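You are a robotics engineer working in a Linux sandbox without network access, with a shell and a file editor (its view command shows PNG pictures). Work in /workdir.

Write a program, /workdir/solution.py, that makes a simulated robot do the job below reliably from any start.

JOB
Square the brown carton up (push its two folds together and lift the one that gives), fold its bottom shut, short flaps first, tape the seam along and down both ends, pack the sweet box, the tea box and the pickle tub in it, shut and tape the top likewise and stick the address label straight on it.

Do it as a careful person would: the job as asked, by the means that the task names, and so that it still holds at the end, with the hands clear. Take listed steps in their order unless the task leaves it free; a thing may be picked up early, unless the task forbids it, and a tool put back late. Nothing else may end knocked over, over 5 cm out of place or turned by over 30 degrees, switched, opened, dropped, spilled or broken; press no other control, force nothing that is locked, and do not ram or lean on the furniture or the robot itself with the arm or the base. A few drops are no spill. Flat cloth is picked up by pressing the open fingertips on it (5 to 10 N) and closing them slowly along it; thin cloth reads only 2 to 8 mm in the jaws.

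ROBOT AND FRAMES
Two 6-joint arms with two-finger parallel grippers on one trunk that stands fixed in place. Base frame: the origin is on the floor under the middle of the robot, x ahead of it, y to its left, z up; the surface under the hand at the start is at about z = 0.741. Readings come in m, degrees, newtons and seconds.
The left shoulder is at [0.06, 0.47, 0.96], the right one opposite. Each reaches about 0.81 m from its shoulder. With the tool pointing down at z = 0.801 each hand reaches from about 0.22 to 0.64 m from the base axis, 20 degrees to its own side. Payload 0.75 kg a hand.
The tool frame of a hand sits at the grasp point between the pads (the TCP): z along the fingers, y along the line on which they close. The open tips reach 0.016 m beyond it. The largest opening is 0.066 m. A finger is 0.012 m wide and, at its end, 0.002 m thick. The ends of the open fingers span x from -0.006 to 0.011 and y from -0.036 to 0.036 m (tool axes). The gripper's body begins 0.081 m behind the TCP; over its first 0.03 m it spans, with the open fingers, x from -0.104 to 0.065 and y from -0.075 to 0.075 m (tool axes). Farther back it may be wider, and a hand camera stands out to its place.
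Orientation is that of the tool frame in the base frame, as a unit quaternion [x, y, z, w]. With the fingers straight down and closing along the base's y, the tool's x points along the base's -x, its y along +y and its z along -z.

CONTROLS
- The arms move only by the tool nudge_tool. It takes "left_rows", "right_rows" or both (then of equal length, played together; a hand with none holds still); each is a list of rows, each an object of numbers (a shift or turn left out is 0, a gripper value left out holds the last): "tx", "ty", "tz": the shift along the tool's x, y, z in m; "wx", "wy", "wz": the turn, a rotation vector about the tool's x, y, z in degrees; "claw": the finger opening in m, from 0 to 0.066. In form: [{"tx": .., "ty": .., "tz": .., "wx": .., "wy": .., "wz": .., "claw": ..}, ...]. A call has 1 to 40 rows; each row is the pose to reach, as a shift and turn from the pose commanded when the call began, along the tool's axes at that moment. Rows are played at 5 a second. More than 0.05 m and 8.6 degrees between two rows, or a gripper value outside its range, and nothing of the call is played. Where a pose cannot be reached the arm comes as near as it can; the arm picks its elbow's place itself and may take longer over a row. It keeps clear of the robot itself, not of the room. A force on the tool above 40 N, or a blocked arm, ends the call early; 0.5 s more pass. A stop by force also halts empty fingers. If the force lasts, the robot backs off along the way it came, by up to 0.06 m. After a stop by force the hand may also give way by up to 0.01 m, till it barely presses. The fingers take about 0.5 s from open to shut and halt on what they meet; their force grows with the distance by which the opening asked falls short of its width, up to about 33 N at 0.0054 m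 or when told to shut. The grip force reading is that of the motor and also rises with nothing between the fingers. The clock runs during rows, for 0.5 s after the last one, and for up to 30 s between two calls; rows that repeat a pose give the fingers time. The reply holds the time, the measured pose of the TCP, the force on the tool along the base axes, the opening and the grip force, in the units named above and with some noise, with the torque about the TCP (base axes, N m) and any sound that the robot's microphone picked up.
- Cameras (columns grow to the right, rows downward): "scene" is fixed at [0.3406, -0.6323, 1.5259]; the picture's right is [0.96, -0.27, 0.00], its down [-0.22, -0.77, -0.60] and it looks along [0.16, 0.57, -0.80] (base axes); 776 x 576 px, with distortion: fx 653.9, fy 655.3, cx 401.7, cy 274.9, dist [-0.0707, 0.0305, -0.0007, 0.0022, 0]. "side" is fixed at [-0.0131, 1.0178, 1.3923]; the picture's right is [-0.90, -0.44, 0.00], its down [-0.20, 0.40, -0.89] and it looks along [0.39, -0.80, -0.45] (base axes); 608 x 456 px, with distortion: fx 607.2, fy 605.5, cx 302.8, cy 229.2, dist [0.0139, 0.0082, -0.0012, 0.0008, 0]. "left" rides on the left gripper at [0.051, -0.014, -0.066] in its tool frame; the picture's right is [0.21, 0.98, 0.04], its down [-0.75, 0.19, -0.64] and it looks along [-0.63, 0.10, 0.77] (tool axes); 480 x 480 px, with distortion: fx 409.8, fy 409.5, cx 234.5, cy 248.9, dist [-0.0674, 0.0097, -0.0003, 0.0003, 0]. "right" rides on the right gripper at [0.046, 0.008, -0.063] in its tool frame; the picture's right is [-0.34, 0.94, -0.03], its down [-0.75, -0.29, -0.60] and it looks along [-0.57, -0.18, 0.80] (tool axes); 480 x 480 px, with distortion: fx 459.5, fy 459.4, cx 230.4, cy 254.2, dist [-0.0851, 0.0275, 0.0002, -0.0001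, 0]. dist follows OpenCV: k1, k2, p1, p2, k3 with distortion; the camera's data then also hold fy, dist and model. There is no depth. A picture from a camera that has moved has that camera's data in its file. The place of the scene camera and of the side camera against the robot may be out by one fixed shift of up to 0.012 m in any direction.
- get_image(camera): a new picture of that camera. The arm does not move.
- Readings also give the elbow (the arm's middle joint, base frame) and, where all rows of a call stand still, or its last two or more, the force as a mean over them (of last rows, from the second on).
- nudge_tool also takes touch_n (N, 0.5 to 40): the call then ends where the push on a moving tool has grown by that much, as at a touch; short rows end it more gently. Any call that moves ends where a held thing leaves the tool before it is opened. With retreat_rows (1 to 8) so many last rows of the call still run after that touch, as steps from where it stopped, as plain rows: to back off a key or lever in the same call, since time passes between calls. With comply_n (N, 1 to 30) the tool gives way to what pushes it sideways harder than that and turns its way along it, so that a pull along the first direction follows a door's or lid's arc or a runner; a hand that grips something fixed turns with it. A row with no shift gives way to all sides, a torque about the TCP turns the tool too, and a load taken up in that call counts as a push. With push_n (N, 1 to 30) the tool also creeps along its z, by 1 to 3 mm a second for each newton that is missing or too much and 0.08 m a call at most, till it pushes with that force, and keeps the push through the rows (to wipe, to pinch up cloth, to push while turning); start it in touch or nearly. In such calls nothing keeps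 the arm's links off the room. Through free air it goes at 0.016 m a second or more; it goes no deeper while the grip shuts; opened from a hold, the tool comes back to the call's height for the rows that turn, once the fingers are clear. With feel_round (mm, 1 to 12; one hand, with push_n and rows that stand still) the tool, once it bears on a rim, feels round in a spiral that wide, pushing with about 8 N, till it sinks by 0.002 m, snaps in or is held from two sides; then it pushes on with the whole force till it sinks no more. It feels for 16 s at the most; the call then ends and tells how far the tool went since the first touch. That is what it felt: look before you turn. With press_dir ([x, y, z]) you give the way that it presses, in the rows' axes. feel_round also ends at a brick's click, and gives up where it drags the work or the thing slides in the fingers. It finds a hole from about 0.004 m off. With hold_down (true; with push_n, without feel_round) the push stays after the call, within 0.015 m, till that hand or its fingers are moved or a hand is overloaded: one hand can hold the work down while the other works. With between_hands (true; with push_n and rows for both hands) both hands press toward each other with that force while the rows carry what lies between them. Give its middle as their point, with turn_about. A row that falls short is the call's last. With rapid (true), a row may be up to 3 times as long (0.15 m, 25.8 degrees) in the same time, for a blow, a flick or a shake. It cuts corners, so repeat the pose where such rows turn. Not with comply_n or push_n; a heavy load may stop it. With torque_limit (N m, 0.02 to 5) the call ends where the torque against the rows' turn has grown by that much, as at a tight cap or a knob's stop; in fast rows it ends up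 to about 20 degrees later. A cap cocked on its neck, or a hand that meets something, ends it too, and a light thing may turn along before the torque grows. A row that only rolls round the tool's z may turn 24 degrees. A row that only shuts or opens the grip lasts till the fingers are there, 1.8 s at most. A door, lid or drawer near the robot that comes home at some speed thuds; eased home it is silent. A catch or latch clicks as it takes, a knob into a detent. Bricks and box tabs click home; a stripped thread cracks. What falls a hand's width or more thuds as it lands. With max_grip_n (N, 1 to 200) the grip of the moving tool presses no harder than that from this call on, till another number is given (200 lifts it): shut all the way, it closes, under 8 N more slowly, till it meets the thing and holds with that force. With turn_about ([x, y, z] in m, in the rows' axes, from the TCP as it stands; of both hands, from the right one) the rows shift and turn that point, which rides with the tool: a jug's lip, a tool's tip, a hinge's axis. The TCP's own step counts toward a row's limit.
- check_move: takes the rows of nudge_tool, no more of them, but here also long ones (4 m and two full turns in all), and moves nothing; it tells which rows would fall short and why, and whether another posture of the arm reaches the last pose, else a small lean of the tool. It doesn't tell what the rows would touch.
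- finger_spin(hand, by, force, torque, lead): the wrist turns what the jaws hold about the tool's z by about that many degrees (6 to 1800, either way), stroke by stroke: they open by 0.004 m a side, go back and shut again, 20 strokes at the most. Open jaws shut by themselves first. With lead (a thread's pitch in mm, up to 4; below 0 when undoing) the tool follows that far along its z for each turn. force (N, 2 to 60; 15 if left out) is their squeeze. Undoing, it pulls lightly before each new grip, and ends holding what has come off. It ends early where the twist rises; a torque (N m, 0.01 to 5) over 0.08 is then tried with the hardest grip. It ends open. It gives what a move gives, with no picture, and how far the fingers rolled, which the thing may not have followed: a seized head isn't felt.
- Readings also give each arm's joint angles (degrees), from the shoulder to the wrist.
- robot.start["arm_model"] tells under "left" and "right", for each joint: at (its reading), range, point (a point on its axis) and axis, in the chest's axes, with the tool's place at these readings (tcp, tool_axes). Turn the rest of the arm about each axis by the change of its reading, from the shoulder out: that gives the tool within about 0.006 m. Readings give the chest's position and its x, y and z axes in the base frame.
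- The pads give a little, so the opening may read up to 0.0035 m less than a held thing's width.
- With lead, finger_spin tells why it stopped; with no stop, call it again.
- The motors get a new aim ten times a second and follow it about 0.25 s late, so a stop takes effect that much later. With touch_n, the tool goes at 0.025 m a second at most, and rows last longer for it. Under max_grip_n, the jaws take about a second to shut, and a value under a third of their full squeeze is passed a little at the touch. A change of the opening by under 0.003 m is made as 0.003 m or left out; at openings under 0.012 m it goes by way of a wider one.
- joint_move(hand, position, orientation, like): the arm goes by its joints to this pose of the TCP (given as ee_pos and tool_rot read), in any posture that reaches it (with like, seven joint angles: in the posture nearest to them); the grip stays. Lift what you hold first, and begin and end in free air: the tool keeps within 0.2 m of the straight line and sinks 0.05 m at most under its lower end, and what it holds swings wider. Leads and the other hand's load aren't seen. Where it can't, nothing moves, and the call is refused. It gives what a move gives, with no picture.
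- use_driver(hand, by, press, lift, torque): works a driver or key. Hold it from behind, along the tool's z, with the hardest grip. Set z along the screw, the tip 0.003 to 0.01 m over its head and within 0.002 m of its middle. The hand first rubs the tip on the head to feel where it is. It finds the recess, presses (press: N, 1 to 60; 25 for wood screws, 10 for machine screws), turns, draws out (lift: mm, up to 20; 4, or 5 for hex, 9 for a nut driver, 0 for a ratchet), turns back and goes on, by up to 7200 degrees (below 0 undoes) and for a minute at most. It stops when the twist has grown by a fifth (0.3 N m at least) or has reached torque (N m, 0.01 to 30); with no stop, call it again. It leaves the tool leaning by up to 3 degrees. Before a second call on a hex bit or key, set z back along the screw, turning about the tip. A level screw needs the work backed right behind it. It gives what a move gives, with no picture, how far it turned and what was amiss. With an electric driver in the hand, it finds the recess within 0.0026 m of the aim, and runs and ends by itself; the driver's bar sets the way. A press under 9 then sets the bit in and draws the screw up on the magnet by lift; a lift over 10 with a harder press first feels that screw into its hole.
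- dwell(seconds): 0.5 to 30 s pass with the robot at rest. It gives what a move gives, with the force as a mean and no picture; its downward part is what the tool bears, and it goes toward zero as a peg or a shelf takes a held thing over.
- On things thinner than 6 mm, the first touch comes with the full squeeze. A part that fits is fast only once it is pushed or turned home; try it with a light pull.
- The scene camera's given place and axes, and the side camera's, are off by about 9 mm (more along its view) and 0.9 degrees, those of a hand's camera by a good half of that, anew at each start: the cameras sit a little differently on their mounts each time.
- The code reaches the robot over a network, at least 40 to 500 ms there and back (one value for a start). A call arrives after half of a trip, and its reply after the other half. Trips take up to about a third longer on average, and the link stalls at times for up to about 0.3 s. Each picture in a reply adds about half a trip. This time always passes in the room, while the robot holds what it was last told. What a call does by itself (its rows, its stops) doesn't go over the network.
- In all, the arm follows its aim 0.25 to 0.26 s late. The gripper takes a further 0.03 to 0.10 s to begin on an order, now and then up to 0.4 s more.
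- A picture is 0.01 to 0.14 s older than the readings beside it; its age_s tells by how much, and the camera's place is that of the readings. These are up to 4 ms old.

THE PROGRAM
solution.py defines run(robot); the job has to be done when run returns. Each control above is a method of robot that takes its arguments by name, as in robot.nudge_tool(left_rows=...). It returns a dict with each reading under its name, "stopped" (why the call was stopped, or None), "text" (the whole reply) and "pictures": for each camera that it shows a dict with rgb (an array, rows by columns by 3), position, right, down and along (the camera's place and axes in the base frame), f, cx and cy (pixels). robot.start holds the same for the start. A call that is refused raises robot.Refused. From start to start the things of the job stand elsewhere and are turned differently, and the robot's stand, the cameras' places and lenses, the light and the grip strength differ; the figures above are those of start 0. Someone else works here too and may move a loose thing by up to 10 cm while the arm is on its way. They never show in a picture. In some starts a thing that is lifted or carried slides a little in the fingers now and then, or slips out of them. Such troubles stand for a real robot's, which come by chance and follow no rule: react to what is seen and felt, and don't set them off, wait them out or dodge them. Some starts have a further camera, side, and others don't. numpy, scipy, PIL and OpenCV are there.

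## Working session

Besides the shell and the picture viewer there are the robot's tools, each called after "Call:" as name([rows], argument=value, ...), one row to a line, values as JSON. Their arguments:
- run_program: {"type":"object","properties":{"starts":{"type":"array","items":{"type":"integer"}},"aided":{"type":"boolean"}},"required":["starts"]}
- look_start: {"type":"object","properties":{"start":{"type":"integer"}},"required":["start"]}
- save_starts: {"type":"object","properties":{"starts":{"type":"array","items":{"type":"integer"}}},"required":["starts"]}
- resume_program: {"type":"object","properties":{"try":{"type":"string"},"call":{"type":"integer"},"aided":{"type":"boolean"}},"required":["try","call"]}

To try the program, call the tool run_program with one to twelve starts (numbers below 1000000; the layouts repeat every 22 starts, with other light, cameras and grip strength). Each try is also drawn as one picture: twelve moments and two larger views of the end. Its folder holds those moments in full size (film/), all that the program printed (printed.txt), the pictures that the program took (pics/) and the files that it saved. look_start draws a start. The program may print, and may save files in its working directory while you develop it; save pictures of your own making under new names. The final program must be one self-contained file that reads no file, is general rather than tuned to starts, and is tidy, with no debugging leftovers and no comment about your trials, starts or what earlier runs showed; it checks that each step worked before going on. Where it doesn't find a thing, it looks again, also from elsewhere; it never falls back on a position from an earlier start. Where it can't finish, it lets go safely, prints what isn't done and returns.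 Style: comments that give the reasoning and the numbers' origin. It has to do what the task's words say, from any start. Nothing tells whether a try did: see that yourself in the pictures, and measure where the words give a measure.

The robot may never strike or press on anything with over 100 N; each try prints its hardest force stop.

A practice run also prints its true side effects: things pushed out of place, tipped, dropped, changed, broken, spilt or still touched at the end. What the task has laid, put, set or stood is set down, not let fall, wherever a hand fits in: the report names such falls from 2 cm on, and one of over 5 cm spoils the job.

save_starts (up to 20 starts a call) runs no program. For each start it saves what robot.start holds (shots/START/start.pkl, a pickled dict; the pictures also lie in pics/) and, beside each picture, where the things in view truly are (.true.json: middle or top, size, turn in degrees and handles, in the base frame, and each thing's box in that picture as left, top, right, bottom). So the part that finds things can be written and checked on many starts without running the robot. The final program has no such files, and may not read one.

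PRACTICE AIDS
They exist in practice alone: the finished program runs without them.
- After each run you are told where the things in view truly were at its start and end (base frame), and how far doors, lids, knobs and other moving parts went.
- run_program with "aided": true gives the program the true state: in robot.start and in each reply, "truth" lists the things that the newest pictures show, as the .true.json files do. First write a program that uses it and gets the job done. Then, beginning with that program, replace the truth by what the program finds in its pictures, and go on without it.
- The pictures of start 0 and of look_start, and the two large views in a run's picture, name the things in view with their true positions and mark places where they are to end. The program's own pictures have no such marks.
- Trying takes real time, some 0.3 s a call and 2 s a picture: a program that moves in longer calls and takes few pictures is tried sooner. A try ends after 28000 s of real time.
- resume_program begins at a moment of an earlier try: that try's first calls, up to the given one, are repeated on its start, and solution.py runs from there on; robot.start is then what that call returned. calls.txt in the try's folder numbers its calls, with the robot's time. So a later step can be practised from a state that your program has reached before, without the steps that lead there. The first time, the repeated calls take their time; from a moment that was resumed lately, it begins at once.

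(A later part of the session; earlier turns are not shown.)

Call:
run_program(starts=[26,27,28,31,34,36,39,41,43,42,33], aided=true)

```text
start 26: the program ran to its end; ended at 44 s after 35 calls; force stops 0; side effects: none; picture: runs/059_start26/film.png
truly, at the start (base frame, m): brown carton middle [0.538, -0.137, 0.746], turned -122.0 degrees; sweet box middle [0.375, 0.117, 0.762], turned -48.0 degrees; brown carton inside top [0.5, -0.113, 0.823], turned -122.0 degrees; tea box middle [0.613, 0.035, 0.764], turned 155.0 degrees; pickle tub middle [0.493, 0.08, 0.766], turned 138.0 degrees; address label middle [0.533, 0.231, 0.82], turned -112.0 degrees; brown carton back bottom flap middle [0.383, -0.217, 0.755], turned to 0.0 degrees (shut 90.0, open 0.0); brown carton right bottom flap middle [0.37, -0.245, 0.749], turned to -0.0 degrees (shut 90.0, open 0.0); brown carton back wall middle [0.458, -0.264, 0.755], turned to 178.0 degrees (shut 90.0, open 0.0); brown carton right wall middle [0.442, -0.29, 0.749], turned to 2.0 degrees (shut 90.0, open 0.0); brown carton front bottom flap middle [0.462, -0.09, 0.746], turned to 0.0 degrees (shut 90.0, open 0.0); brown carton left bottom flap middle [0.482, -0.066, 0.753], turned to 0.0 degrees (shut 90.0, open 0.0); brown carton left wall middle [0.554, -0.111, 0.753], turned to 2.0 degrees (shut 90.0, open 0.0); brown carton back top flap middle [0.534, -0.311, 0.755], turned to 0.0 degrees (shut 90.0, open 0.0); brown carton right top flap middle [0.514, -0.335, 0.749], turned to -0.0 degrees (shut 90.0, open 0.0); brown carton front top flap middle [0.613, -0.184, 0.746], turned to 0.0 degrees (shut 90.0, open 0.0)
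truly, at the end (base frame, m): brown carton middle [0.538, -0.137, 0.746], turned -122.0 degrees; sweet box middle [0.375, 0.117, 0.762], turned -48.0 degrees; brown carton inside top [0.5, -0.113, 0.823], turned -122.0 degrees; tea box middle [0.613, 0.035, 0.764], turned 155.0 degrees; pickle tub middle [0.493, 0.08, 0.766], turned 138.0 degrees; address label middle [0.533, 0.231, 0.82], turned -112.0 degrees; label feeder middle [0.557, 0.221, 0.782], turned -112.0 degrees; brown carton right wall middle [0.442, -0.29, 0.749], turned to 2.0 degrees (shut 90.0, open 0.0); brown carton right top flap middle [0.514, -0.335, 0.749], turned to -0.0 degrees (shut 90.0, open 0.0); red tape gun middle [0.598, -0.529, 0.773], turned 48.0 degrees; brown carton back wall middle [0.458, -0.264, 0.755], turned to 178.0 degrees (shut 90.0, open 0.0); brown carton right bottom flap middle [0.37, -0.245, 0.749], turned to -0.0 degrees (shut 90.0, open 0.0); brown carton back top flap middle [0.534, -0.311, 0.755], turned to 0.0 degrees (shut 90.0, open 0.0); brown carton back bottom flap middle [0.383, -0.217, 0.755], turned to 0.0 degrees (shut 90.0, open 0.0)
truly, parts that move: brown carton back bottom flap turns from 90 (shut) to 0 (open) degrees: 0 at the start, 0 to 0 on the way, 0 at the end; brown carton right bottom flap turns from 90 (shut) to 0 (open) degrees: -0 at the start, -0 to -0 on the way, -0 at the end; brown carton back wall turns from 90 (shut) to 0 (open) degrees: 178 at the start, 178 to 178 on the way, 178 at the end; brown carton right wall turns from 90 (shut) to 0 (open) degrees: 2 at the start, 2 to 2 on the way, 2 at the end; brown carton front bottom flap turns from 90 (shut) to 0 (open) degrees: 0 at the start, 0 to 0 on the way, 0 at the end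; brown carton left bottom flap turns from 90 (shut) to 0 (open) degrees: 0 at the start, 0 to 0 on the way, 0 at the end; brown carton left wall turns from 90 (shut) to 0 (open) degrees: 2 at the start, 2 to 2 on the way, 2 at the end; brown carton back top flap turns from 90 (shut) to 0 (open) degrees: 0 at the start, 0 to 0 on the way, 0 at the end

start 27: the program ran to its end; ended at 40 s after 36 calls; force stops 0; side effects: none; picture: runs/059_start27/film.png
truly, at the start (base frame, m): brown carton middle [0.46, -0.073, 0.741], turned -63.0 degrees; sweet box middle [0.355, 0.15, 0.758], turned 68.0 degrees; brown carton inside top [0.42, -0.093, 0.818], turned -63.0 degrees; tea box middle [0.459, 0.303, 0.76], turned 101.0 degrees; pickle tub middle [0.37, 0.286, 0.76], turned 48.0 degrees; address label middle [0.635, 0.131, 0.815], turned -61.0 degrees; brown carton left bottom flap middle [0.371, -0.085, 0.748], turned to 0.0 degrees (shut 90.0, open 0.0); brown carton front bottom flap middle [0.381, -0.113, 0.741], turned to 0.0 degrees (shut 90.0, open 0.0); brown carton left wall middle [0.446, -0.046, 0.748], turned to 2.0 degrees (shut 90.0, open 0.0); brown carton back bottom flap middle [0.45, -0.247, 0.75], turned to 0.0 degrees (shut 90.0, open 0.0); brown carton left top flap middle [0.522, -0.007, 0.748], turned to 0.0 degrees (shut 90.0, open 0.0); brown carton back wall middle [0.529, -0.206, 0.75], turned to 178.0 degrees (shut 90.0, open 0.0); brown carton front top flap middle [0.539, -0.032, 0.741], turned to 0.0 degrees (shut 90.0, open 0.0); brown carton right bottom flap middle [0.467, -0.272, 0.744], turned to -0.0 degrees (shut 90.0, open 0.0); brown carton right wall middle [0.542, -0.233, 0.744], turned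 to 2.0 degrees (shut 90.0, open 0.0); brown carton back top flap middle [0.608, -0.165, 0.75], turned to 0.0 degrees (shut 90.0, open 0.0)
truly, at the end (base frame, m): brown carton middle [0.46, -0.073, 0.741], turned -63.0 degrees; sweet box middle [0.355, 0.15, 0.758], turned 68.0 degrees; brown carton inside top [0.42, -0.093, 0.818], turned -63.0 degrees; tea box middle [0.459, 0.303, 0.76], turned 101.0 degrees; pickle tub middle [0.37, 0.286, 0.76], turned 48.0 degrees; address label middle [0.635, 0.131, 0.815], turned -61.0 degrees; red tape gun middle [0.511, -0.451, 0.768], turned 33.0 degrees; brown carton right bottom flap middle [0.467, -0.272, 0.744], turned to -0.0 degrees (shut 90.0, open 0.0); brown carton back bottom flap middle [0.45, -0.247, 0.75], turned to 0.0 degrees (shut 90.0, open 0.0); roti cloth middle [0.501, 0.525, 0.758], its own corners [[0.505, 0.568, 0.74], [0.532, 0.505, 0.74], [0.44, 0.454, 0.742], [0.459, 0.57, 0.77]], 17% lying open; label feeder middle [0.658, 0.143, 0.777], turned -61.0 degrees
truly, parts that move: brown carton left bottom flap turns from 90 (shut) to 0 (open) degrees: 0 at the start, 0 to 0 on the way, 0 at the end; brown carton front bottom flap turns from 90 (shut) to 0 (open) degrees: 0 at the start, 0 to 0 on the way, 0 at the end; brown carton left wall turns from 90 (shut) to 0 (open) degrees: 2 at the start, 2 to 2 on the way, 2 at the end; brown carton back bottom flap turns from 90 (shut) to 0 (open) degrees: 0 at the start, 0 to 0 on the way, 0 at the end; brown carton left top flap turns from 90 (shut) to 0 (open) degrees: 0 at the start, 0 to 0 on the way, 0 at the end; brown carton back wall turns from 90 (shut) to 0 (open) degrees: 178 at the start, 178 to 178 on the way, 178 at the end; brown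 carton front top flap turns from 90 (shut) to 0 (open) degrees: 0 at the start, 0 to 0 on the way, 0 at the end; brown carton right bottom flap turns from 90 (shut) to 0 (open) degrees: -0 at the start, -0 to -0 on the way, -0 at the end

start 28: the program ran to its end; ended at 63 s after 37 calls; force stops 0; side effects: none; picture: runs/059_start28/film.png
truly, at the start (base frame, m): brown carton middle [0.528, -0.147, 0.746], turned -73.0 degrees; sweet box middle [0.396, 0.002, 0.763], turned 3.0 degrees; brown carton inside top [0.485, -0.16, 0.823], turned -73.0 degrees; tea box middle [0.412, 0.262, 0.765], turned -173.0 degrees; pickle tub middle [0.303, 0.136, 0.767], turned -161.0 degrees; address label middle [0.582, 0.144, 0.82], turned -110.0 degrees; brown carton left bottom flap middle [0.438, -0.143, 0.753], turned to 0.0 degrees (shut 90.0, open 0.0); brown carton front bottom flap middle [0.443, -0.173, 0.746], turned to 0.0 degrees (shut 90.0, open 0.0); brown carton back bottom flap middle [0.486, -0.316, 0.755], turned to 0.0 degrees (shut 90.0, open 0.0); brown carton left wall middle [0.519, -0.118, 0.753], turned to 2.0 degrees (shut 90.0, open 0.0); brown carton right bottom flap middle [0.499, -0.344, 0.749], turned to -0.0 degrees (shut 90.0, open 0.0); brown carton back wall middle [0.571, -0.29, 0.755], turned to 178.0 degrees (shut 90.0, open 0.0); brown carton right wall middle [0.58, -0.319, 0.749], turned to 2.0 degrees (shut 90.0, open 0.0); brown carton left top flap middle [0.6, -0.093, 0.753], turned to 0.0 degrees (shut 90.0, open 0.0); brown carton front top flap middle [0.613, -0.121, 0.746], turned to 0.0 degrees (shut 90.0, open 0.0); brown carton back top flap middle [0.656, -0.264, 0.755], turned to 0.0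 degrees (shut 90.0, open 0.0)
truly, at the end (base frame, m): brown carton middle [0.528, -0.147, 0.746], turned -73.0 degrees; sweet box middle [0.396, 0.002, 0.763], turned 3.0 degrees; brown carton inside top [0.485, -0.16, 0.823], turned -73.0 degrees; tea box middle [0.412, 0.262, 0.765], turned -173.0 degrees; pickle tub middle [0.303, 0.136, 0.767], turned -161.0 degrees; address label middle [0.582, 0.144, 0.82], turned -110.0 degrees; roti cloth middle [0.409, 0.44, 0.763], its own corners [[0.406, 0.484, 0.745], [0.443, 0.425, 0.745], [0.359, 0.362, 0.747], [0.361, 0.479, 0.775]], 17% lying open; red tape gun middle [0.577, -0.525, 0.774], turned -25.0 degrees; brown carton right bottom flap middle [0.499, -0.344, 0.749], turned to -0.0 degrees (shut 90.0, open 0.0); brown carton back bottom flap middle [0.486, -0.316, 0.755], turned to 0.0 degrees (shut 90.0, open 0.0); brown carton right wall middle [0.58, -0.319, 0.749], turned to 2.0 degrees (shut 90.0, open 0.0); brown carton back wall middle [0.571, -0.29, 0.755], turned to 178.0 degrees (shut 90.0, open 0.0)
truly, parts that move: brown carton left bottom flap turns from 90 (shut) to 0 (open) degrees: 0 at the start, 0 to 0 on the way, 0 at the end; brown carton front bottom flap turns from 90 (shut) to 0 (open) degrees: 0 at the start, 0 to 0 on the way, 0 at the end; brown carton back bottom flap turns from 90 (shut) to 0 (open) degrees: 0 at the start, 0 to 0 on the way, 0 at the end; brown carton left wall turns from 90 (shut) to 0 (open) degrees: 2 at the start, 2 to 2 on the way, 2 at the end; brown carton right bottom flap turns from 90 (shut) to 0 (open) degrees: -0 at the start, -0 to -0 on the way, -0 at the end; brown carton back wall turns from 90 (shut) to 0 (open) degrees: 178 at the start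, 178 to 178 on the way, 178 at the end; brown carton right wall turns from 90 (shut) to 0 (open) degrees: 2 at the start, 2 to 2 on the way, 2 at the end; brown carton left top flap turns from 90 (shut) to 0 (open) degrees: 0 at the start, 0 to 0 on the way, 0 at the end

start 31: the program ran to its end; ended at 86 s after 65 calls; force stops 0; side effects: none; picture: runs/059_start31/film.png
truly, at the start (base frame, m): brown carton middle [0.508, -0.109, 0.735], turned -87.0 degrees; sweet box middle [0.395, 0.14, 0.751], turned 94.0 degrees; brown carton inside top [0.464, -0.111, 0.811], turned -87.0 degrees; tea box middle [0.48, 0.126, 0.753], turned 64.0 degrees; pickle tub middle [0.46, 0.28, 0.755], turned -17.0 degrees; address label middle [0.644, 0.199, 0.808], turned -82.0 degrees; brown carton left bottom flap middle [0.422, -0.084, 0.741], turned to 0.0 degrees (shut 90.0, open 0.0); brown carton front bottom flap middle [0.42, -0.114, 0.735], turned to 0.0 degrees (shut 90.0, open 0.0); brown carton back bottom flap middle [0.428, -0.264, 0.744], turned to 0.0 degrees (shut 90.0, open 0.0); brown carton left wall middle [0.507, -0.079, 0.741], turned to 2.0 degrees (shut 90.0, open 0.0); brown carton right bottom flap middle [0.433, -0.293, 0.737], turned to -0.0 degrees (shut 90.0, open 0.0); brown carton back wall middle [0.517, -0.259, 0.744], turned to 178.0 degrees (shut 90.0, open 0.0); brown carton right wall middle [0.518, -0.289, 0.737], turned to 2.0 degrees (shut 90.0, open 0.0); brown carton left top flap middle [0.592, -0.074, 0.741], turned to 0.0 degrees (shut 90.0, open 0.0); brown carton front top flap middle [0.597, -0.104, 0.735], turned to 0.0 degrees (shut 90.0, open 0.0); brown carton back top flap middle [0.605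, -0.254, 0.744], turned to 0.0 degrees (shut 90.0, open 0.0)
truly, at the end (base frame, m): brown carton middle [0.508, -0.109, 0.735], turned -87.0 degrees; sweet box middle [0.395, 0.14, 0.751], turned 94.0 degrees; brown carton inside top [0.464, -0.111, 0.811], turned -87.0 degrees; tea box middle [0.48, 0.126, 0.753], turned 64.0 degrees; pickle tub middle [0.46, 0.28, 0.755], turned -17.0 degrees; address label middle [0.644, 0.199, 0.808], turned -82.0 degrees; brown carton back bottom flap middle [0.428, -0.264, 0.744], turned to 0.0 degrees (shut 90.0, open 0.0); brown carton right bottom flap middle [0.433, -0.293, 0.737], turned to -0.0 degrees (shut 90.0, open 0.0); brown carton front bottom flap middle [0.42, -0.114, 0.735], turned to 0.0 degrees (shut 90.0, open 0.0); brown carton left bottom flap middle [0.422, -0.084, 0.741], turned to 0.0 degrees (shut 90.0, open 0.0); roti cloth middle [0.527, 0.499, 0.752], its own corners [[0.529, 0.542, 0.734], [0.559, 0.48, 0.734], [0.469, 0.426, 0.736], [0.484, 0.542, 0.764]], 17% lying open; brown carton back wall middle [0.517, -0.259, 0.744], turned to 178.0 degrees (shut 90.0, open 0.0); brown carton right wall middle [0.518, -0.289, 0.737], turned to 2.0 degrees (shut 90.0, open 0.0); brown carton left wall middle [0.507, -0.079, 0.741], turned to 2.0 degrees (shut 90.0, open 0.0)
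truly, parts that move: brown carton left bottom flap turns from 90 (shut) to 0 (open) degrees: 0 at the start, 0 to 0 on the way, 0 at the end; brown carton front bottom flap turns from 90 (shut) to 0 (open) degrees: 0 at the start, 0 to 0 on the way, 0 at the end; brown carton back bottom flap turns from 90 (shut) to 0 (open) degrees: 0 at the start, 0 to 0 on the way, 0 at the end; brown carton left wall turns from 90 (shut) to 0 (open) degrees: 2 at the start, 2 to 2 on the way, 2 at the end; brown carton right bottom flap turns from 90 (shut) to 0 (open) degrees: -0 at the start, -0 to -0 on the way, -0 at the end; brown carton back wall turns from 90 (shut) to 0 (open) degrees: 178 at the start, 178 to 178 on the way, 178 at the end; brown carton right wall turns from 90 (shut) to 0 (open) degrees: 2 at the start, 2 to 2 on the way, 2 at the end; brown carton left top flap turns from 90 (shut) to 0 (open) degrees: 0 at the start, 0 to 0 on the way, 0 at the end

start 34: the program ran to its end; ended at 44 s after 33 calls; force stops 0; side effects: none; picture: runs/059_start34/film.png
truly, at the start (base frame, m): brown carton middle [0.521, -0.136, 0.739], turned -100.0 degrees; sweet box middle [0.503, 0.224, 0.755], turned 171.0 degrees; brown carton inside top [0.477, -0.128, 0.816], turned -100.0 degrees; tea box middle [0.677, 0.255, 0.757], turned -166.0 degrees; pickle tub middle [0.443, 0.086, 0.758], turned -101.0 degrees; address label middle [0.617, 0.14, 0.813], turned -81.0 degrees; brown carton left bottom flap middle [0.443, -0.092, 0.746], turned to 0.0 degrees (shut 90.0, open 0.0); brown carton front bottom flap middle [0.434, -0.121, 0.739], turned to 0.0 degrees (shut 90.0, open 0.0); brown carton back bottom flap middle [0.409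, -0.269, 0.748], turned to 0.0 degrees (shut 90.0, open 0.0); brown carton left wall middle [0.526, -0.106, 0.746], turned to 2.0 degrees (shut 90.0, open 0.0); brown carton right bottom flap middle [0.408, -0.299, 0.742], turned to -0.0 degrees (shut 90.0, open 0.0); brown carton back wall middle [0.496, -0.284, 0.748], turned to 178.0 degrees (shut 90.0, open 0.0); brown carton right wall middle [0.491, -0.313, 0.742], turned to 2.0 degrees (shut 90.0, open 0.0); roti cloth middle [0.557, 0.518, 0.756], its own corners [[0.563, 0.561, 0.738], [0.588, 0.496, 0.738], [0.494, 0.45, 0.74], [0.518, 0.564, 0.768]], 17% lying open; brown carton left top flap middle [0.61, -0.12, 0.746], turned to 0.0 degrees (shut 90.0, open 0.0); brown carton front top flap middle [0.609, -0.151, 0.739], turned to 0.0 degrees (shut 90.0, open 0.0)
truly, at the end (base frame, m): brown carton middle [0.521, -0.136, 0.739], turned -100.0 degrees; sweet box middle [0.503, 0.224, 0.755], turned 171.0 degrees; brown carton inside top [0.477, -0.128, 0.816], turned -100.0 degrees; tea box middle [0.677, 0.255, 0.757], turned -166.0 degrees; pickle tub middle [0.443, 0.086, 0.758], turned -101.0 degrees; address label middle [0.617, 0.14, 0.813], turned -81.0 degrees; red tape gun middle [0.55, -0.524, 0.767], turned 72.0 degrees; brown carton right bottom flap middle [0.408, -0.299, 0.742], turned to -0.0 degrees (shut 90.0, open 0.0); label feeder middle [0.643, 0.144, 0.775], turned -81.0 degrees; brown carton back bottom flap middle [0.409, -0.269, 0.748], turned to 0.0 degrees (shut 90.0, open 0.0); brown carton right wall middle [0.491, -0.313, 0.742], turned to 2.0 degrees (shut 90.0, open 0.0); brown carton back wall middle [0.496, -0.284, 0.748], turned to 178.0 degrees (shut 90.0, open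 0.0)
truly, parts that move: brown carton left bottom flap turns from 90 (shut) to 0 (open) degrees: 0 at the start, 0 to 0 on the way, 0 at the end; brown carton front bottom flap turns from 90 (shut) to 0 (open) degrees: 0 at the start, 0 to 0 on the way, 0 at the end; brown carton back bottom flap turns from 90 (shut) to 0 (open) degrees: 0 at the start, 0 to 0 on the way, 0 at the end; brown carton left wall turns from 90 (shut) to 0 (open) degrees: 2 at the start, 2 to 2 on the way, 2 at the end; brown carton right bottom flap turns from 90 (shut) to 0 (open) degrees: -0 at the start, -0 to -0 on the way, -0 at the end; brown carton back wall turns from 90 (shut) to 0 (open) degrees: 178 at the start, 178 to 178 on the way, 178 at the end; brown carton right wall turns from 90 (shut) to 0 (open) degrees: 2 at the start, 2 to 2 on the way, 2 at the end; brown carton left top flap turns from 90 (shut) to 0 (open) degrees: 0 at the start, 0 to 0 on the way, 0 at the end

start 36: the program ran to its end; ended at 46 s after 36 calls; force stops 0; side effects: none; picture: runs/059_start36/film.png
truly, at the start (base frame, m): brown carton middle [0.468, -0.073, 0.74], turned -71.0 degrees; sweet box middle [0.409, 0.272, 0.756], turned -59.0 degrees; brown carton inside top [0.426, -0.087, 0.817], turned -71.0 degrees; tea box middle [0.335, 0.145, 0.758], turned 60.0 degrees; pickle tub middle [0.299, -0.058, 0.761], turned -98.0 degrees; address label middle [0.572, 0.173, 0.813], turned -74.0 degrees; brown carton left bottom flap middle [0.378, -0.071, 0.746], turned to 0.0 degrees (shut 90.0, open 0.0); brown carton front bottom flap middle [0.384, -0.101, 0.74], turned to 0.0 degrees (shut 90.0, open 0.0); brown carton back bottom flap middle [0.432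, -0.243, 0.749], turned to 0.0 degrees (shut 90.0, open 0.0); brown carton left wall middle [0.459, -0.044, 0.746], turned to 2.0 degrees (shut 90.0, open 0.0); brown carton right bottom flap middle [0.445, -0.27, 0.743], turned to -0.0 degrees (shut 90.0, open 0.0); brown carton back wall middle [0.516, -0.215, 0.749], turned to 178.0 degrees (shut 90.0, open 0.0); brown carton right wall middle [0.525, -0.244, 0.743], turned to 2.0 degrees (shut 90.0, open 0.0); brown carton left top flap middle [0.539, -0.017, 0.746], turned to 0.0 degrees (shut 90.0, open 0.0); brown carton front top flap middle [0.552, -0.045, 0.74], turned to 0.0 degrees (shut 90.0, open 0.0); label feeder middle [0.597, 0.181, 0.776], turned -74.0 degrees
truly, at the end (base frame, m): brown carton middle [0.468, -0.073, 0.74], turned -71.0 degrees; sweet box middle [0.409, 0.272, 0.756], turned -59.0 degrees; brown carton inside top [0.426, -0.087, 0.817], turned -71.0 degrees; tea box middle [0.335, 0.145, 0.758], turned 60.0 degrees; pickle tub middle [0.299, -0.058, 0.761], turned -98.0 degrees; address label middle [0.572, 0.173, 0.813], turned -74.0 degrees; red tape gun middle [0.536, -0.511, 0.767], turned 87.0 degrees; label feeder middle [0.597, 0.181, 0.776], turned -74.0 degrees; roti cloth middle [0.438, 0.481, 0.757], its own corners [[0.44, 0.525, 0.739], [0.471, 0.463, 0.739], [0.381, 0.408, 0.741], [0.395, 0.524, 0.769]], 17% lying open; brown carton right bottom flap middle [0.445, -0.27, 0.743], turned to -0.0 degrees (shut 90.0, open 0.0); brown carton back bottom flap middle [0.432, -0.243, 0.749], turned to 0.0 degrees (shut 90.0, open 0.0)
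truly, parts that move: brown carton left bottom flap turns from 90 (shut) to 0 (open) degrees: 0 at the start, 0 to 0 on the way, 0 at the end; brown carton front bottom flap turns from 90 (shut) to 0 (open) degrees: 0 at the start, 0 to 0 on the way, 0 at the end; brown carton back bottom flap turns from 90 (shut) to 0 (open) degrees: 0 at the start, 0 to 0 on the way, 0 at the end; brown carton left wall turns from 90 (shut) to 0 (open) degrees: 2 at the start, 2 to 2 on the way, 2 at the end; brown carton right bottom flap turns from 90 (shut) to 0 (open) degrees: -0 at the start, -0 to -0 on the way, -0 at the end; brown carton back wall turns from 90 (shut) to 0 (open) degrees: 178 at the start, 178 to 178 on the way, 178 at the end; brown carton right wall turns from 90 (shut) to 0 (open) degrees: 2 at the start, 2 to 2 on the way, 2 at the end; brown carton left top flap turns from 90 (shut) to 0 (open) degrees: 0 at the start, 0 to 0 on the way, 0 at the end

start 39: the program ran to its end; ended at 38 s after 35 calls; force stops 0; side effects: none; picture: runs/059_start39/film.png
truly, at the start (base frame, m): brown carton middle [0.452, -0.067, 0.74], turned -89.0 degrees; sweet box middle [0.442, 0.296, 0.755], turned -154.0 degrees; brown carton inside top [0.407, -0.068, 0.816], turned -89.0 degrees; tea box middle [0.465, 0.159, 0.757], turned -175.0 degrees; pickle tub middle [0.319, 0.185, 0.761], turned -138.0 degrees; address label middle [0.585, 0.188, 0.813], turned -82.0 degrees; brown carton left bottom flap middle [0.367, -0.038, 0.746], turned to 0.0 degrees (shut 90.0, open 0.0); brown carton front bottom flap middle [0.363, -0.069, 0.74], turned to 0.0 degrees (shut 90.0, open 0.0); brown carton back bottom flap middle [0.365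, -0.218, 0.749], turned to 0.0 degrees (shut 90.0, open 0.0); brown carton left wall middle [0.452, -0.037, 0.746], turned to 2.0 degrees (shut 90.0, open 0.0); brown carton right bottom flap middle [0.369, -0.249, 0.742], turned to -0.0 degrees (shut 90.0, open 0.0); brown carton back wall middle [0.454, -0.217, 0.749], turned to 178.0 degrees (shut 90.0, open 0.0); brown carton right wall middle [0.454, -0.248, 0.742], turned to 2.0 degrees (shut 90.0, open 0.0); brown carton left top flap middle [0.537, -0.036, 0.746], turned to 0.0 degrees (shut 90.0, open 0.0); brown carton front top flap middle [0.541, -0.066, 0.74], turned to 0.0 degrees (shut 90.0, open 0.0); brown carton back top flap middle [0.543, -0.216, 0.749], turned to 0.0 degrees (shut 90.0, open 0.0)
truly, at the end (base frame, m): brown carton middle [0.452, -0.067, 0.74], turned -89.0 degrees; sweet box middle [0.442, 0.296, 0.755], turned -154.0 degrees; brown carton inside top [0.407, -0.068, 0.816], turned -89.0 degrees; tea box middle [0.465, 0.159, 0.757], turned -175.0 degrees; pickle tub middle [0.319, 0.185, 0.761], turned -138.0 degrees; address label middle [0.585, 0.188, 0.813], turned -82.0 degrees; red tape gun middle [0.514, -0.447, 0.767], turned 30.0 degrees; brown carton right bottom flap middle [0.369, -0.249, 0.742], turned to -0.0 degrees (shut 90.0, open 0.0); label feeder middle [0.611, 0.192, 0.775], turned -82.0 degrees; brown carton back bottom flap middle [0.365, -0.218, 0.749], turned to 0.0 degrees (shut 90.0, open 0.0); brown carton right wall middle [0.454, -0.248, 0.742], turned to 2.0 degrees (shut 90.0, open 0.0); brown carton back wall middle [0.454, -0.217, 0.749], turned to 178.0 degrees (shut 90.0, open 0.0); brown carton left bottom flap middle [0.367, -0.038,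 0.746], turned to 0.0 degrees (shut 90.0, open 0.0)
truly, parts that move: brown carton left bottom flap turns from 90 (shut) to 0 (open) degrees: 0 at the start, 0 to 0 on the way, 0 at the end; brown carton front bottom flap turns from 90 (shut) to 0 (open) degrees: 0 at the start, 0 to 0 on the way, 0 at the end; brown carton back bottom flap turns from 90 (shut) to 0 (open) degrees: 0 at the start, 0 to 0 on the way, 0 at the end; brown carton left wall turns from 90 (shut) to 0 (open) degrees: 2 at the start, 2 to 2 on the way, 2 at the end; brown carton right bottom flap turns from 90 (shut) to 0 (open) degrees: -0 at the start, -0 to -0 on the way, -0 at the end; brown carton back wall turns from 90 (shut) to 0 (open) degrees: 178 at the start, 178 to 178 on the way, 178 at the end; brown carton right wall turns from 90 (shut) to 0 (open) degrees: 2 at the start, 2 to 2 on the way, 2 at the end; brown carton left top flap turns from 90 (shut) to 0 (open) degrees: 0 at the start, 0 to 0 on the way, 0 at the end

start 41: the program ran to its end; ended at 37 s after 35 calls; force stops 0; side effects: none; picture: runs/059_start41/film.png
truly, at the start (base frame, m): brown carton middle [0.456, -0.063, 0.734], turned -60.0 degrees; sweet box middle [0.429, 0.203, 0.752], turned 83.0 degrees; brown carton inside top [0.417, -0.085, 0.811], turned -60.0 degrees; tea box middle [0.333, 0.299, 0.754], turned 93.0 degrees; pickle tub middle [0.31, 0.132, 0.755], turned -151.0 degrees; address label middle [0.572, 0.173, 0.808], turned -80.0 degrees; label feeder middle [0.598, 0.177, 0.77], turned -80.0 degrees; brown carton left bottom flap middle [0.367, -0.079, 0.741], turned to 0.0 degrees (shut 90.0, open 0.0); brown carton front bottom flap middle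 [0.379, -0.107, 0.734], turned to 0.0 degrees (shut 90.0, open 0.0); brown carton left top flap middle [0.514, 0.006, 0.741], turned to 0.0 degrees (shut 90.0, open 0.0); brown carton left wall middle [0.44, -0.037, 0.741], turned to 2.0 degrees (shut 90.0, open 0.0); brown carton back bottom flap middle [0.453, -0.237, 0.743], turned to 0.0 degrees (shut 90.0, open 0.0); brown carton front top flap middle [0.532, -0.018, 0.734], turned to 0.0 degrees (shut 90.0, open 0.0); brown carton right bottom flap middle [0.472, -0.261, 0.737], turned to -0.0 degrees (shut 90.0, open 0.0); brown carton back wall middle [0.53, -0.192, 0.743], turned to 178.0 degrees (shut 90.0, open 0.0); brown carton right wall middle [0.546, -0.219, 0.737], turned to 2.0 degrees (shut 90.0, open 0.0)
truly, at the end (base frame, m): brown carton middle [0.456, -0.063, 0.734], turned -60.0 degrees; sweet box middle [0.429, 0.203, 0.752], turned 83.0 degrees; brown carton inside top [0.417, -0.085, 0.811], turned -60.0 degrees; tea box middle [0.333, 0.299, 0.754], turned 93.0 degrees; pickle tub middle [0.31, 0.132, 0.755], turned -151.0 degrees; address label middle [0.572, 0.173, 0.808], turned -80.0 degrees; roti cloth middle [0.426, 0.519, 0.751], its own corners [[0.424, 0.563, 0.733], [0.46, 0.504, 0.733], [0.376, 0.441, 0.735], [0.379, 0.558, 0.763]], 17% lying open; label feeder middle [0.598, 0.177, 0.77], turned -80.0 degrees; brown carton back bottom flap middle [0.453, -0.237, 0.743], turned to 0.0 degrees (shut 90.0, open 0.0); brown carton right bottom flap middle [0.472, -0.261, 0.737], turned to -0.0 degrees (shut 90.0, open 0.0); red tape gun middle [0.579, -0.457, 0.761], turned 46.0 degrees
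truly, parts that move: brown carton left bottom flap turns from 90 (shut) to 0 (open) degrees: 0 at the start, 0 to 0 on the way, 0 at the end; brown carton front bottom flap turns from 90 (shut) to 0 (open) degrees: 0 at the start, 0 to 0 on the way, 0 at the end; brown carton left top flap turns from 90 (shut) to 0 (open) degrees: 0 at the start, 0 to 0 on the way, 0 at the end; brown carton left wall turns from 90 (shut) to 0 (open) degrees: 2 at the start, 2 to 2 on the way, 2 at the end; brown carton back bottom flap turns from 90 (shut) to 0 (open) degrees: 0 at the start, 0 to 0 on the way, 0 at the end; brown carton front top flap turns from 90 (shut) to 0 (open) degrees: 0 at the start, 0 to 0 on the way, 0 at the end; brown carton right bottom flap turns from 90 (shut) to 0 (open) degrees: -0 at the start, -0 to -0 on the way, -0 at the end; brown carton back wall turns from 90 (shut) to 0 (open) degrees: 178 at the start, 178 to 178 on the way, 178 at the end

start 43: the program ran to its end; ended at 45 s after 37 calls; force stops 0; side effects: none; picture: runs/059_start43/film.png
truly, at the start (base frame, m): brown carton middle [0.412, -0.101, 0.74], turned -104.0 degrees; sweet box middle [0.361, 0.136, 0.755], turned 71.0 degrees; brown carton inside top [0.368, -0.09, 0.817], turned -104.0 degrees; tea box middle [0.436, 0.068, 0.757], turned -66.0 degrees; pickle tub middle [0.507, 0.195, 0.759], turned 113.0 degrees; address label middle [0.586, 0.118, 0.813], turned -104.0 degrees; brown carton back bottom flap middle [0.288, -0.224, 0.749], turned to 0.0 degrees (shut 90.0, open 0.0); brown carton front bottom flap middle [0.326, -0.079, 0.74], turned to 0.0 degrees (shut 90.0, open 0.0); brown carton left bottom flap middle [0.337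, -0.05, 0.747], turned to 0.0 degrees (shut 90.0, open 0.0); brown carton back wall middle [0.374, -0.246, 0.749], turned to 178.0 degrees (shut 90.0, open 0.0); brown carton left wall middle [0.419, -0.071, 0.747], turned to 2.0 degrees (shut 90.0, open 0.0); brown carton right bottom flap middle [0.284, -0.254, 0.743], turned to -0.0 degrees (shut 90.0, open 0.0); brown carton right wall middle [0.367, -0.275, 0.743], turned to 2.0 degrees (shut 90.0, open 0.0); brown carton back top flap middle [0.46, -0.268, 0.749], turned to 0.0 degrees (shut 90.0, open 0.0); brown carton left top flap middle [0.501, -0.093, 0.747], turned to 0.0 degrees (shut 90.0, open 0.0); brown carton front top flap middle [0.498, -0.123, 0.74], turned to 0.0 degrees (shut 90.0, open 0.0)
truly, at the end (base frame, m): brown carton middle [0.412, -0.101, 0.74], turned -104.0 degrees; sweet box middle [0.361, 0.136, 0.755], turned 71.0 degrees; brown carton inside top [0.368, -0.09, 0.817], turned -104.0 degrees; tea box middle [0.436, 0.068, 0.757], turned -66.0 degrees; pickle tub middle [0.507, 0.195, 0.759], turned 113.0 degrees; address label middle [0.586, 0.118, 0.813], turned -104.0 degrees; red tape gun middle [0.347, -0.479, 0.767], turned 13.0 degrees; brown carton right bottom flap middle [0.284, -0.254, 0.743], turned to -0.0 degrees (shut 90.0, open 0.0); brown carton right wall middle [0.367, -0.275, 0.743], turned to 2.0 degrees (shut 90.0, open 0.0); brown carton back bottom flap middle [0.288, -0.224, 0.749], turned to 0.0 degrees (shut 90.0, open 0.0); brown carton back wall middle [0.374, -0.246, 0.749], turned to 178.0 degrees (shut 90.0, open 0.0)
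truly, parts that move: brown carton back bottom flap turns from 90 (shut) to 0 (open) degrees: 0 at the start, 0 to 0 on the way, 0 at the end; brown carton front bottom flap turns from 90 (shut) to 0 (open) degrees: 0 at the start, 0 to 0 on the way, 0 at the end; brown carton left bottom flap turns from 90 (shut) to 0 (open) degrees: 0 at the start, 0 to 0 on the way, 0 at the end; brown carton back wall turns from 90 (shut) to 0 (open) degrees: 178 at the start, 178 to 178 on the way, 178 at the end; brown carton left wall turns from 90 (shut) to 0 (open) degrees: 2 at the start, 2 to 2 on the way, 2 at the end; brown carton right bottom flap turns from 90 (shut) to 0 (open) degrees: -0 at the start, -0 to -0 on the way, -0 at the end; brown carton right wall turns from 90 (shut) to 0 (open) degrees: 2 at the start, 2 to 2 on the way, 2 at the end; brown carton back top flap turns from 90 (shut) to 0 (open) degrees: 0 at the start, 0 to 0 on the way, 0 at the end

start 42: the program ran to its end; ended at 49 s after 36 calls; force stops 0; side effects: none; picture: runs/059_start42/film.png
truly, at the start (base frame, m): brown carton middle [0.361, -0.283, 0.733], turned -121.0 degrees; sweet box middle [0.32, -0.027, 0.748], turned 55.0 degrees; brown carton inside top [0.323, -0.26, 0.809], turned -121.0 degrees; tea box middle [0.398, -0.07, 0.75], turned -12.0 degrees; pickle tub middle [0.434, 0.127, 0.751], turned -97.0 degrees; address label middle [0.55, -0.024, 0.806], turned -84.0 degrees; brown carton left wall middle [0.376, -0.257, 0.739], turned to 2.0 degrees (shut 90.0, open 0.0); brown carton left bottom flap middle [0.304, -0.213, 0.739], turned to 0.0 degrees (shut 90.0, open 0.0); brown carton left top flap middle [0.449, -0.301, 0.739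], turned to 0.0 degrees (shut 90.0, open 0.0); brown carton front bottom flap middle [0.285, -0.237, 0.733], turned to 0.0 degrees (shut 90.0, open 0.0); brown carton front top flap middle [0.437, -0.329, 0.733], turned to 0.0 degrees (shut 90.0, open 0.0); brown carton back wall middle [0.283, -0.411, 0.742], turned to 178.0 degrees (shut 90.0, open 0.0); brown carton back bottom flap middle [0.207, -0.365, 0.742], turned to 0.0 degrees (shut 90.0, open 0.0); brown carton back top flap middle [0.359, -0.457, 0.742], turned to 0.0 degrees (shut 90.0, open 0.0); brown carton right wall middle [0.268, -0.437, 0.735], turned to 2.0 degrees (shut 90.0, open 0.0); label feeder middle [0.575, -0.021, 0.768], turned -84.0 degrees
truly, at the end (base frame, m): brown carton middle [0.361, -0.283, 0.733], turned -121.0 degrees; sweet box middle [0.32, -0.027, 0.748], turned 55.0 degrees; brown carton inside top [0.323, -0.26, 0.809], turned -121.0 degrees; tea box middle [0.398, -0.07, 0.75], turned -12.0 degrees; pickle tub middle [0.434, 0.127, 0.751], turned -97.0 degrees; address label middle [0.55, -0.024, 0.806], turned -84.0 degrees; brown carton right wall middle [0.268, -0.437, 0.735], turned to 2.0 degrees (shut 90.0, open 0.0); red tape gun middle [0.37, -0.64, 0.76], turned 4.0 degrees; brown carton back wall middle [0.283, -0.411, 0.742], turned to 178.0 degrees (shut 90.0, open 0.0); brown carton right top flap middle [0.34, -0.481, 0.735], turned to -0.0 degrees (shut 90.0, open 0.0); brown carton back top flap middle [0.359, -0.457, 0.742], turned to 0.0 degrees (shut 90.0, open 0.0); brown carton back bottom flap middle [0.207, -0.365, 0.742], turned to 0.0 degrees (shut 90.0, open 0.0)
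truly, parts that move: brown carton left wall turns from 90 (shut) to 0 (open) degrees: 2 at the start, 2 to 2 on the way, 2 at the end; brown carton left bottom flap turns from 90 (shut) to 0 (open) degrees: 0 at the start, 0 to 0 on the way, 0 at the end; brown carton left top flap turns from 90 (shut) to 0 (open) degrees: 0 at the start, 0 to 0 on the way, 0 at the end; brown carton front bottom flap turns from 90 (shut) to 0 (open) degrees: 0 at the start, 0 to 0 on the way, 0 at the end; brown carton front top flap turns from 90 (shut) to 0 (open) degrees: 0 at the start, 0 to 0 on the way, 0 at the end; brown carton back wall turns from 90 (shut) to 0 (open) degrees: 178 at the start, 178 to 178 on the way, 178 at the end; brown carton back bottom flap turns from 90 (shut) to 0 (open) degrees: 0 at the start, 0 to 0 on the way, 0 at the end; brown carton back top flap turns from 90 (shut) to 0 (open) degrees: 0 at the start, 0 to 0 on the way, 0 at the end

start 33: the program ran to its end; ended at 87 s after 75 calls; force stops 0; side effects: none; picture: runs/059_start33/film.png
truly, at the start (base frame, m): brown carton middle [0.301, -0.249, 0.745], turned -80.0 degrees; sweet box middle [0.328, 0.031, 0.76], turned -95.0 degrees; brown carton inside top [0.258, -0.256, 0.821], turned -80.0 degrees; tea box middle [0.39, -0.083, 0.762], turned -127.0 degrees; pickle tub middle [0.402, 0.139, 0.764], turned 158.0 degrees; address label middle [0.588, -0.056, 0.818], turned -94.0 degrees; brown carton right top flap middle [0.416, -0.412, 0.747], turned to -0.0 degrees (shut 90.0, open 0.0); brown carton back top flap middle [0.414, -0.381, 0.754], turned to 0.0 degrees (shut 90.0, open 0.0); brown carton back wall middle [0.327, -0.396, 0.754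], turned to 178.0 degrees (shut 90.0, open 0.0); red tape gun middle [0.311, -0.605, 0.772], turned -43.0 degrees; brown carton back bottom flap middle [0.239, -0.411, 0.754], turned to 0.0 degrees (shut 90.0, open 0.0); leaflet middle [0.679, -0.404, 0.876], turned -109.0 degrees; brown carton front top flap middle [0.389, -0.234, 0.745], turned to 0.0 degrees (shut 90.0, open 0.0); brown carton left top flap middle [0.38, -0.205, 0.751], turned to 0.0 degrees (shut 90.0, open 0.0); brown carton left wall middle [0.296, -0.219, 0.751], turned to 2.0 degrees (shut 90.0, open 0.0); brown carton front bottom flap middle [0.214, -0.263, 0.745], turned to 0.0 degrees (shut 90.0, open 0.0)
truly, at the end (base frame, m): brown carton middle [0.301, -0.249, 0.745], turned -80.0 degrees; sweet box middle [0.328, 0.031, 0.76], turned -95.0 degrees; brown carton inside top [0.258, -0.256, 0.821], turned -80.0 degrees; tea box middle [0.39, -0.083, 0.762], turned -127.0 degrees; pickle tub middle [0.402, 0.139, 0.764], turned 158.0 degrees; address label middle [0.588, -0.056, 0.818], turned -94.0 degrees; red tape gun middle [0.311, -0.605, 0.772], turned -43.0 degrees; brown carton back bottom flap middle [0.239, -0.411, 0.754], turned to 0.0 degrees (shut 90.0, open 0.0); brown carton back wall middle [0.327, -0.396, 0.754], turned to 178.0 degrees (shut 90.0, open 0.0); brown carton right top flap middle [0.416, -0.412, 0.747], turned to -0.0 degrees (shut 90.0, open 0.0); brown carton back top flap middle [0.414, -0.381, 0.754], turned to 0.0 degrees (shut 90.0, open 0.0); brown carton front bottom flap middle [0.214, -0.263, 0.745], turned to 0.0 degrees (shut 90.0, open 0.0); brown carton left bottom flap middle [0.213, -0.233, 0.751], turned to 0.0 degrees (shut 90.0,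 open 0.0); brown carton left wall middle [0.296, -0.219, 0.751], turned to 2.0 degrees (shut 90.0, open 0.0)
truly, parts that move: brown carton right top flap turns from 90 (shut) to 0 (open) degrees: -0 at the start, -0 to -0 on the way, -0 at the end; brown carton back top flap turns from 90 (shut) to 0 (open) degrees: 0 at the start, 0 to 0 on the way, 0 at the end; brown carton back wall turns from 90 (shut) to 0 (open) degrees: 178 at the start, 178 to 178 on the way, 178 at the end; brown carton back bottom flap turns from 90 (shut) to 0 (open) degrees: 0 at the start, 0 to 0 on the way, 0 at the end; brown carton front top flap turns from 90 (shut) to 0 (open) degrees: 0 at the start, 0 to 0 on the way, 0 at the end; brown carton left top flap turns from 90 (shut) to 0 (open) degrees: 0 at the start, 0 to 0 on the way, 0 at the end; brown carton left wall turns from 90 (shut) to 0 (open) degrees: 2 at the start, 2 to 2 on the way, 2 at the end; brown carton front bottom flap turns from 90 (shut) to 0 (open) degrees: 0 at the start, 0 to 0 on the way, 0 at the end
  return _methods._mean(a, axis=axis, dtype=dtype,
  ret = um.true_divide(
```

```bash
cd /workdir && for d in runs/059*; do echo $d $(grep -v "CK\|^--\|REFUSED" $d/log.txt | tr '\n' ';' | cut -c1-400); done
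```

```text
runs/059_start26 gauge [-5,-4,1] -0.7;real 118;
runs/059_start27 gauge [-1,4,-1] 0.5;real 105;
runs/059_start28 spot #34 pickle tub False;gauge [3,16,2] 1.2;survey #37 pickle tub True ERR [-1,-13] -10;real 137;
runs/059_start31 spot #35 address label False;spot #38 address label False;spot #41 address label False;spot #44 address label False;spot #47 address label False;spot #50 address label False;spot #53 address label False;spot #56 address label False;spot #59 tea box False;spot #62 pickle tub False;gauge [-8,-8,0] -1.0;survey #65 sweet box True ERR [-1,-5] 0;survey #65 address label True ERR [-18,-22] 85;real 168;
runs/059_start33 spot #39 address label False;spot #42 address label False;spot #45 pickle tub False;spot #48 pickle tub False;spot #51 pickle tub False;spot #54 pickle tub False;spot #57 pickle tub False;spot #60 pickle tub False;spot #63 pickle tub False;spot #66 pickle tub False;spot #69 pickle tub False;spot #72 pickle tub False;spot #75 pickle tub False;EXC 75 Failed('the pickle tub is nowhere to be seen') ma
runs/059_start34 gauge [-2,4,0] 0.4;real 117;
runs/059_start36 gauge [-1,2,-1] 0.3;real 143;
runs/059_start39 gauge [-6,-2,0] -0.2;real 134;
runs/059_start41 gauge [0,3,0] 0.2;real 134;
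runs/059_start42 gauge [0,-4,3] -0.9;survey #36 pickle tub True ERR [6,-2] -7;real 139;
runs/059_start43 gauge [0,2,0] -0.2;real 126;
```

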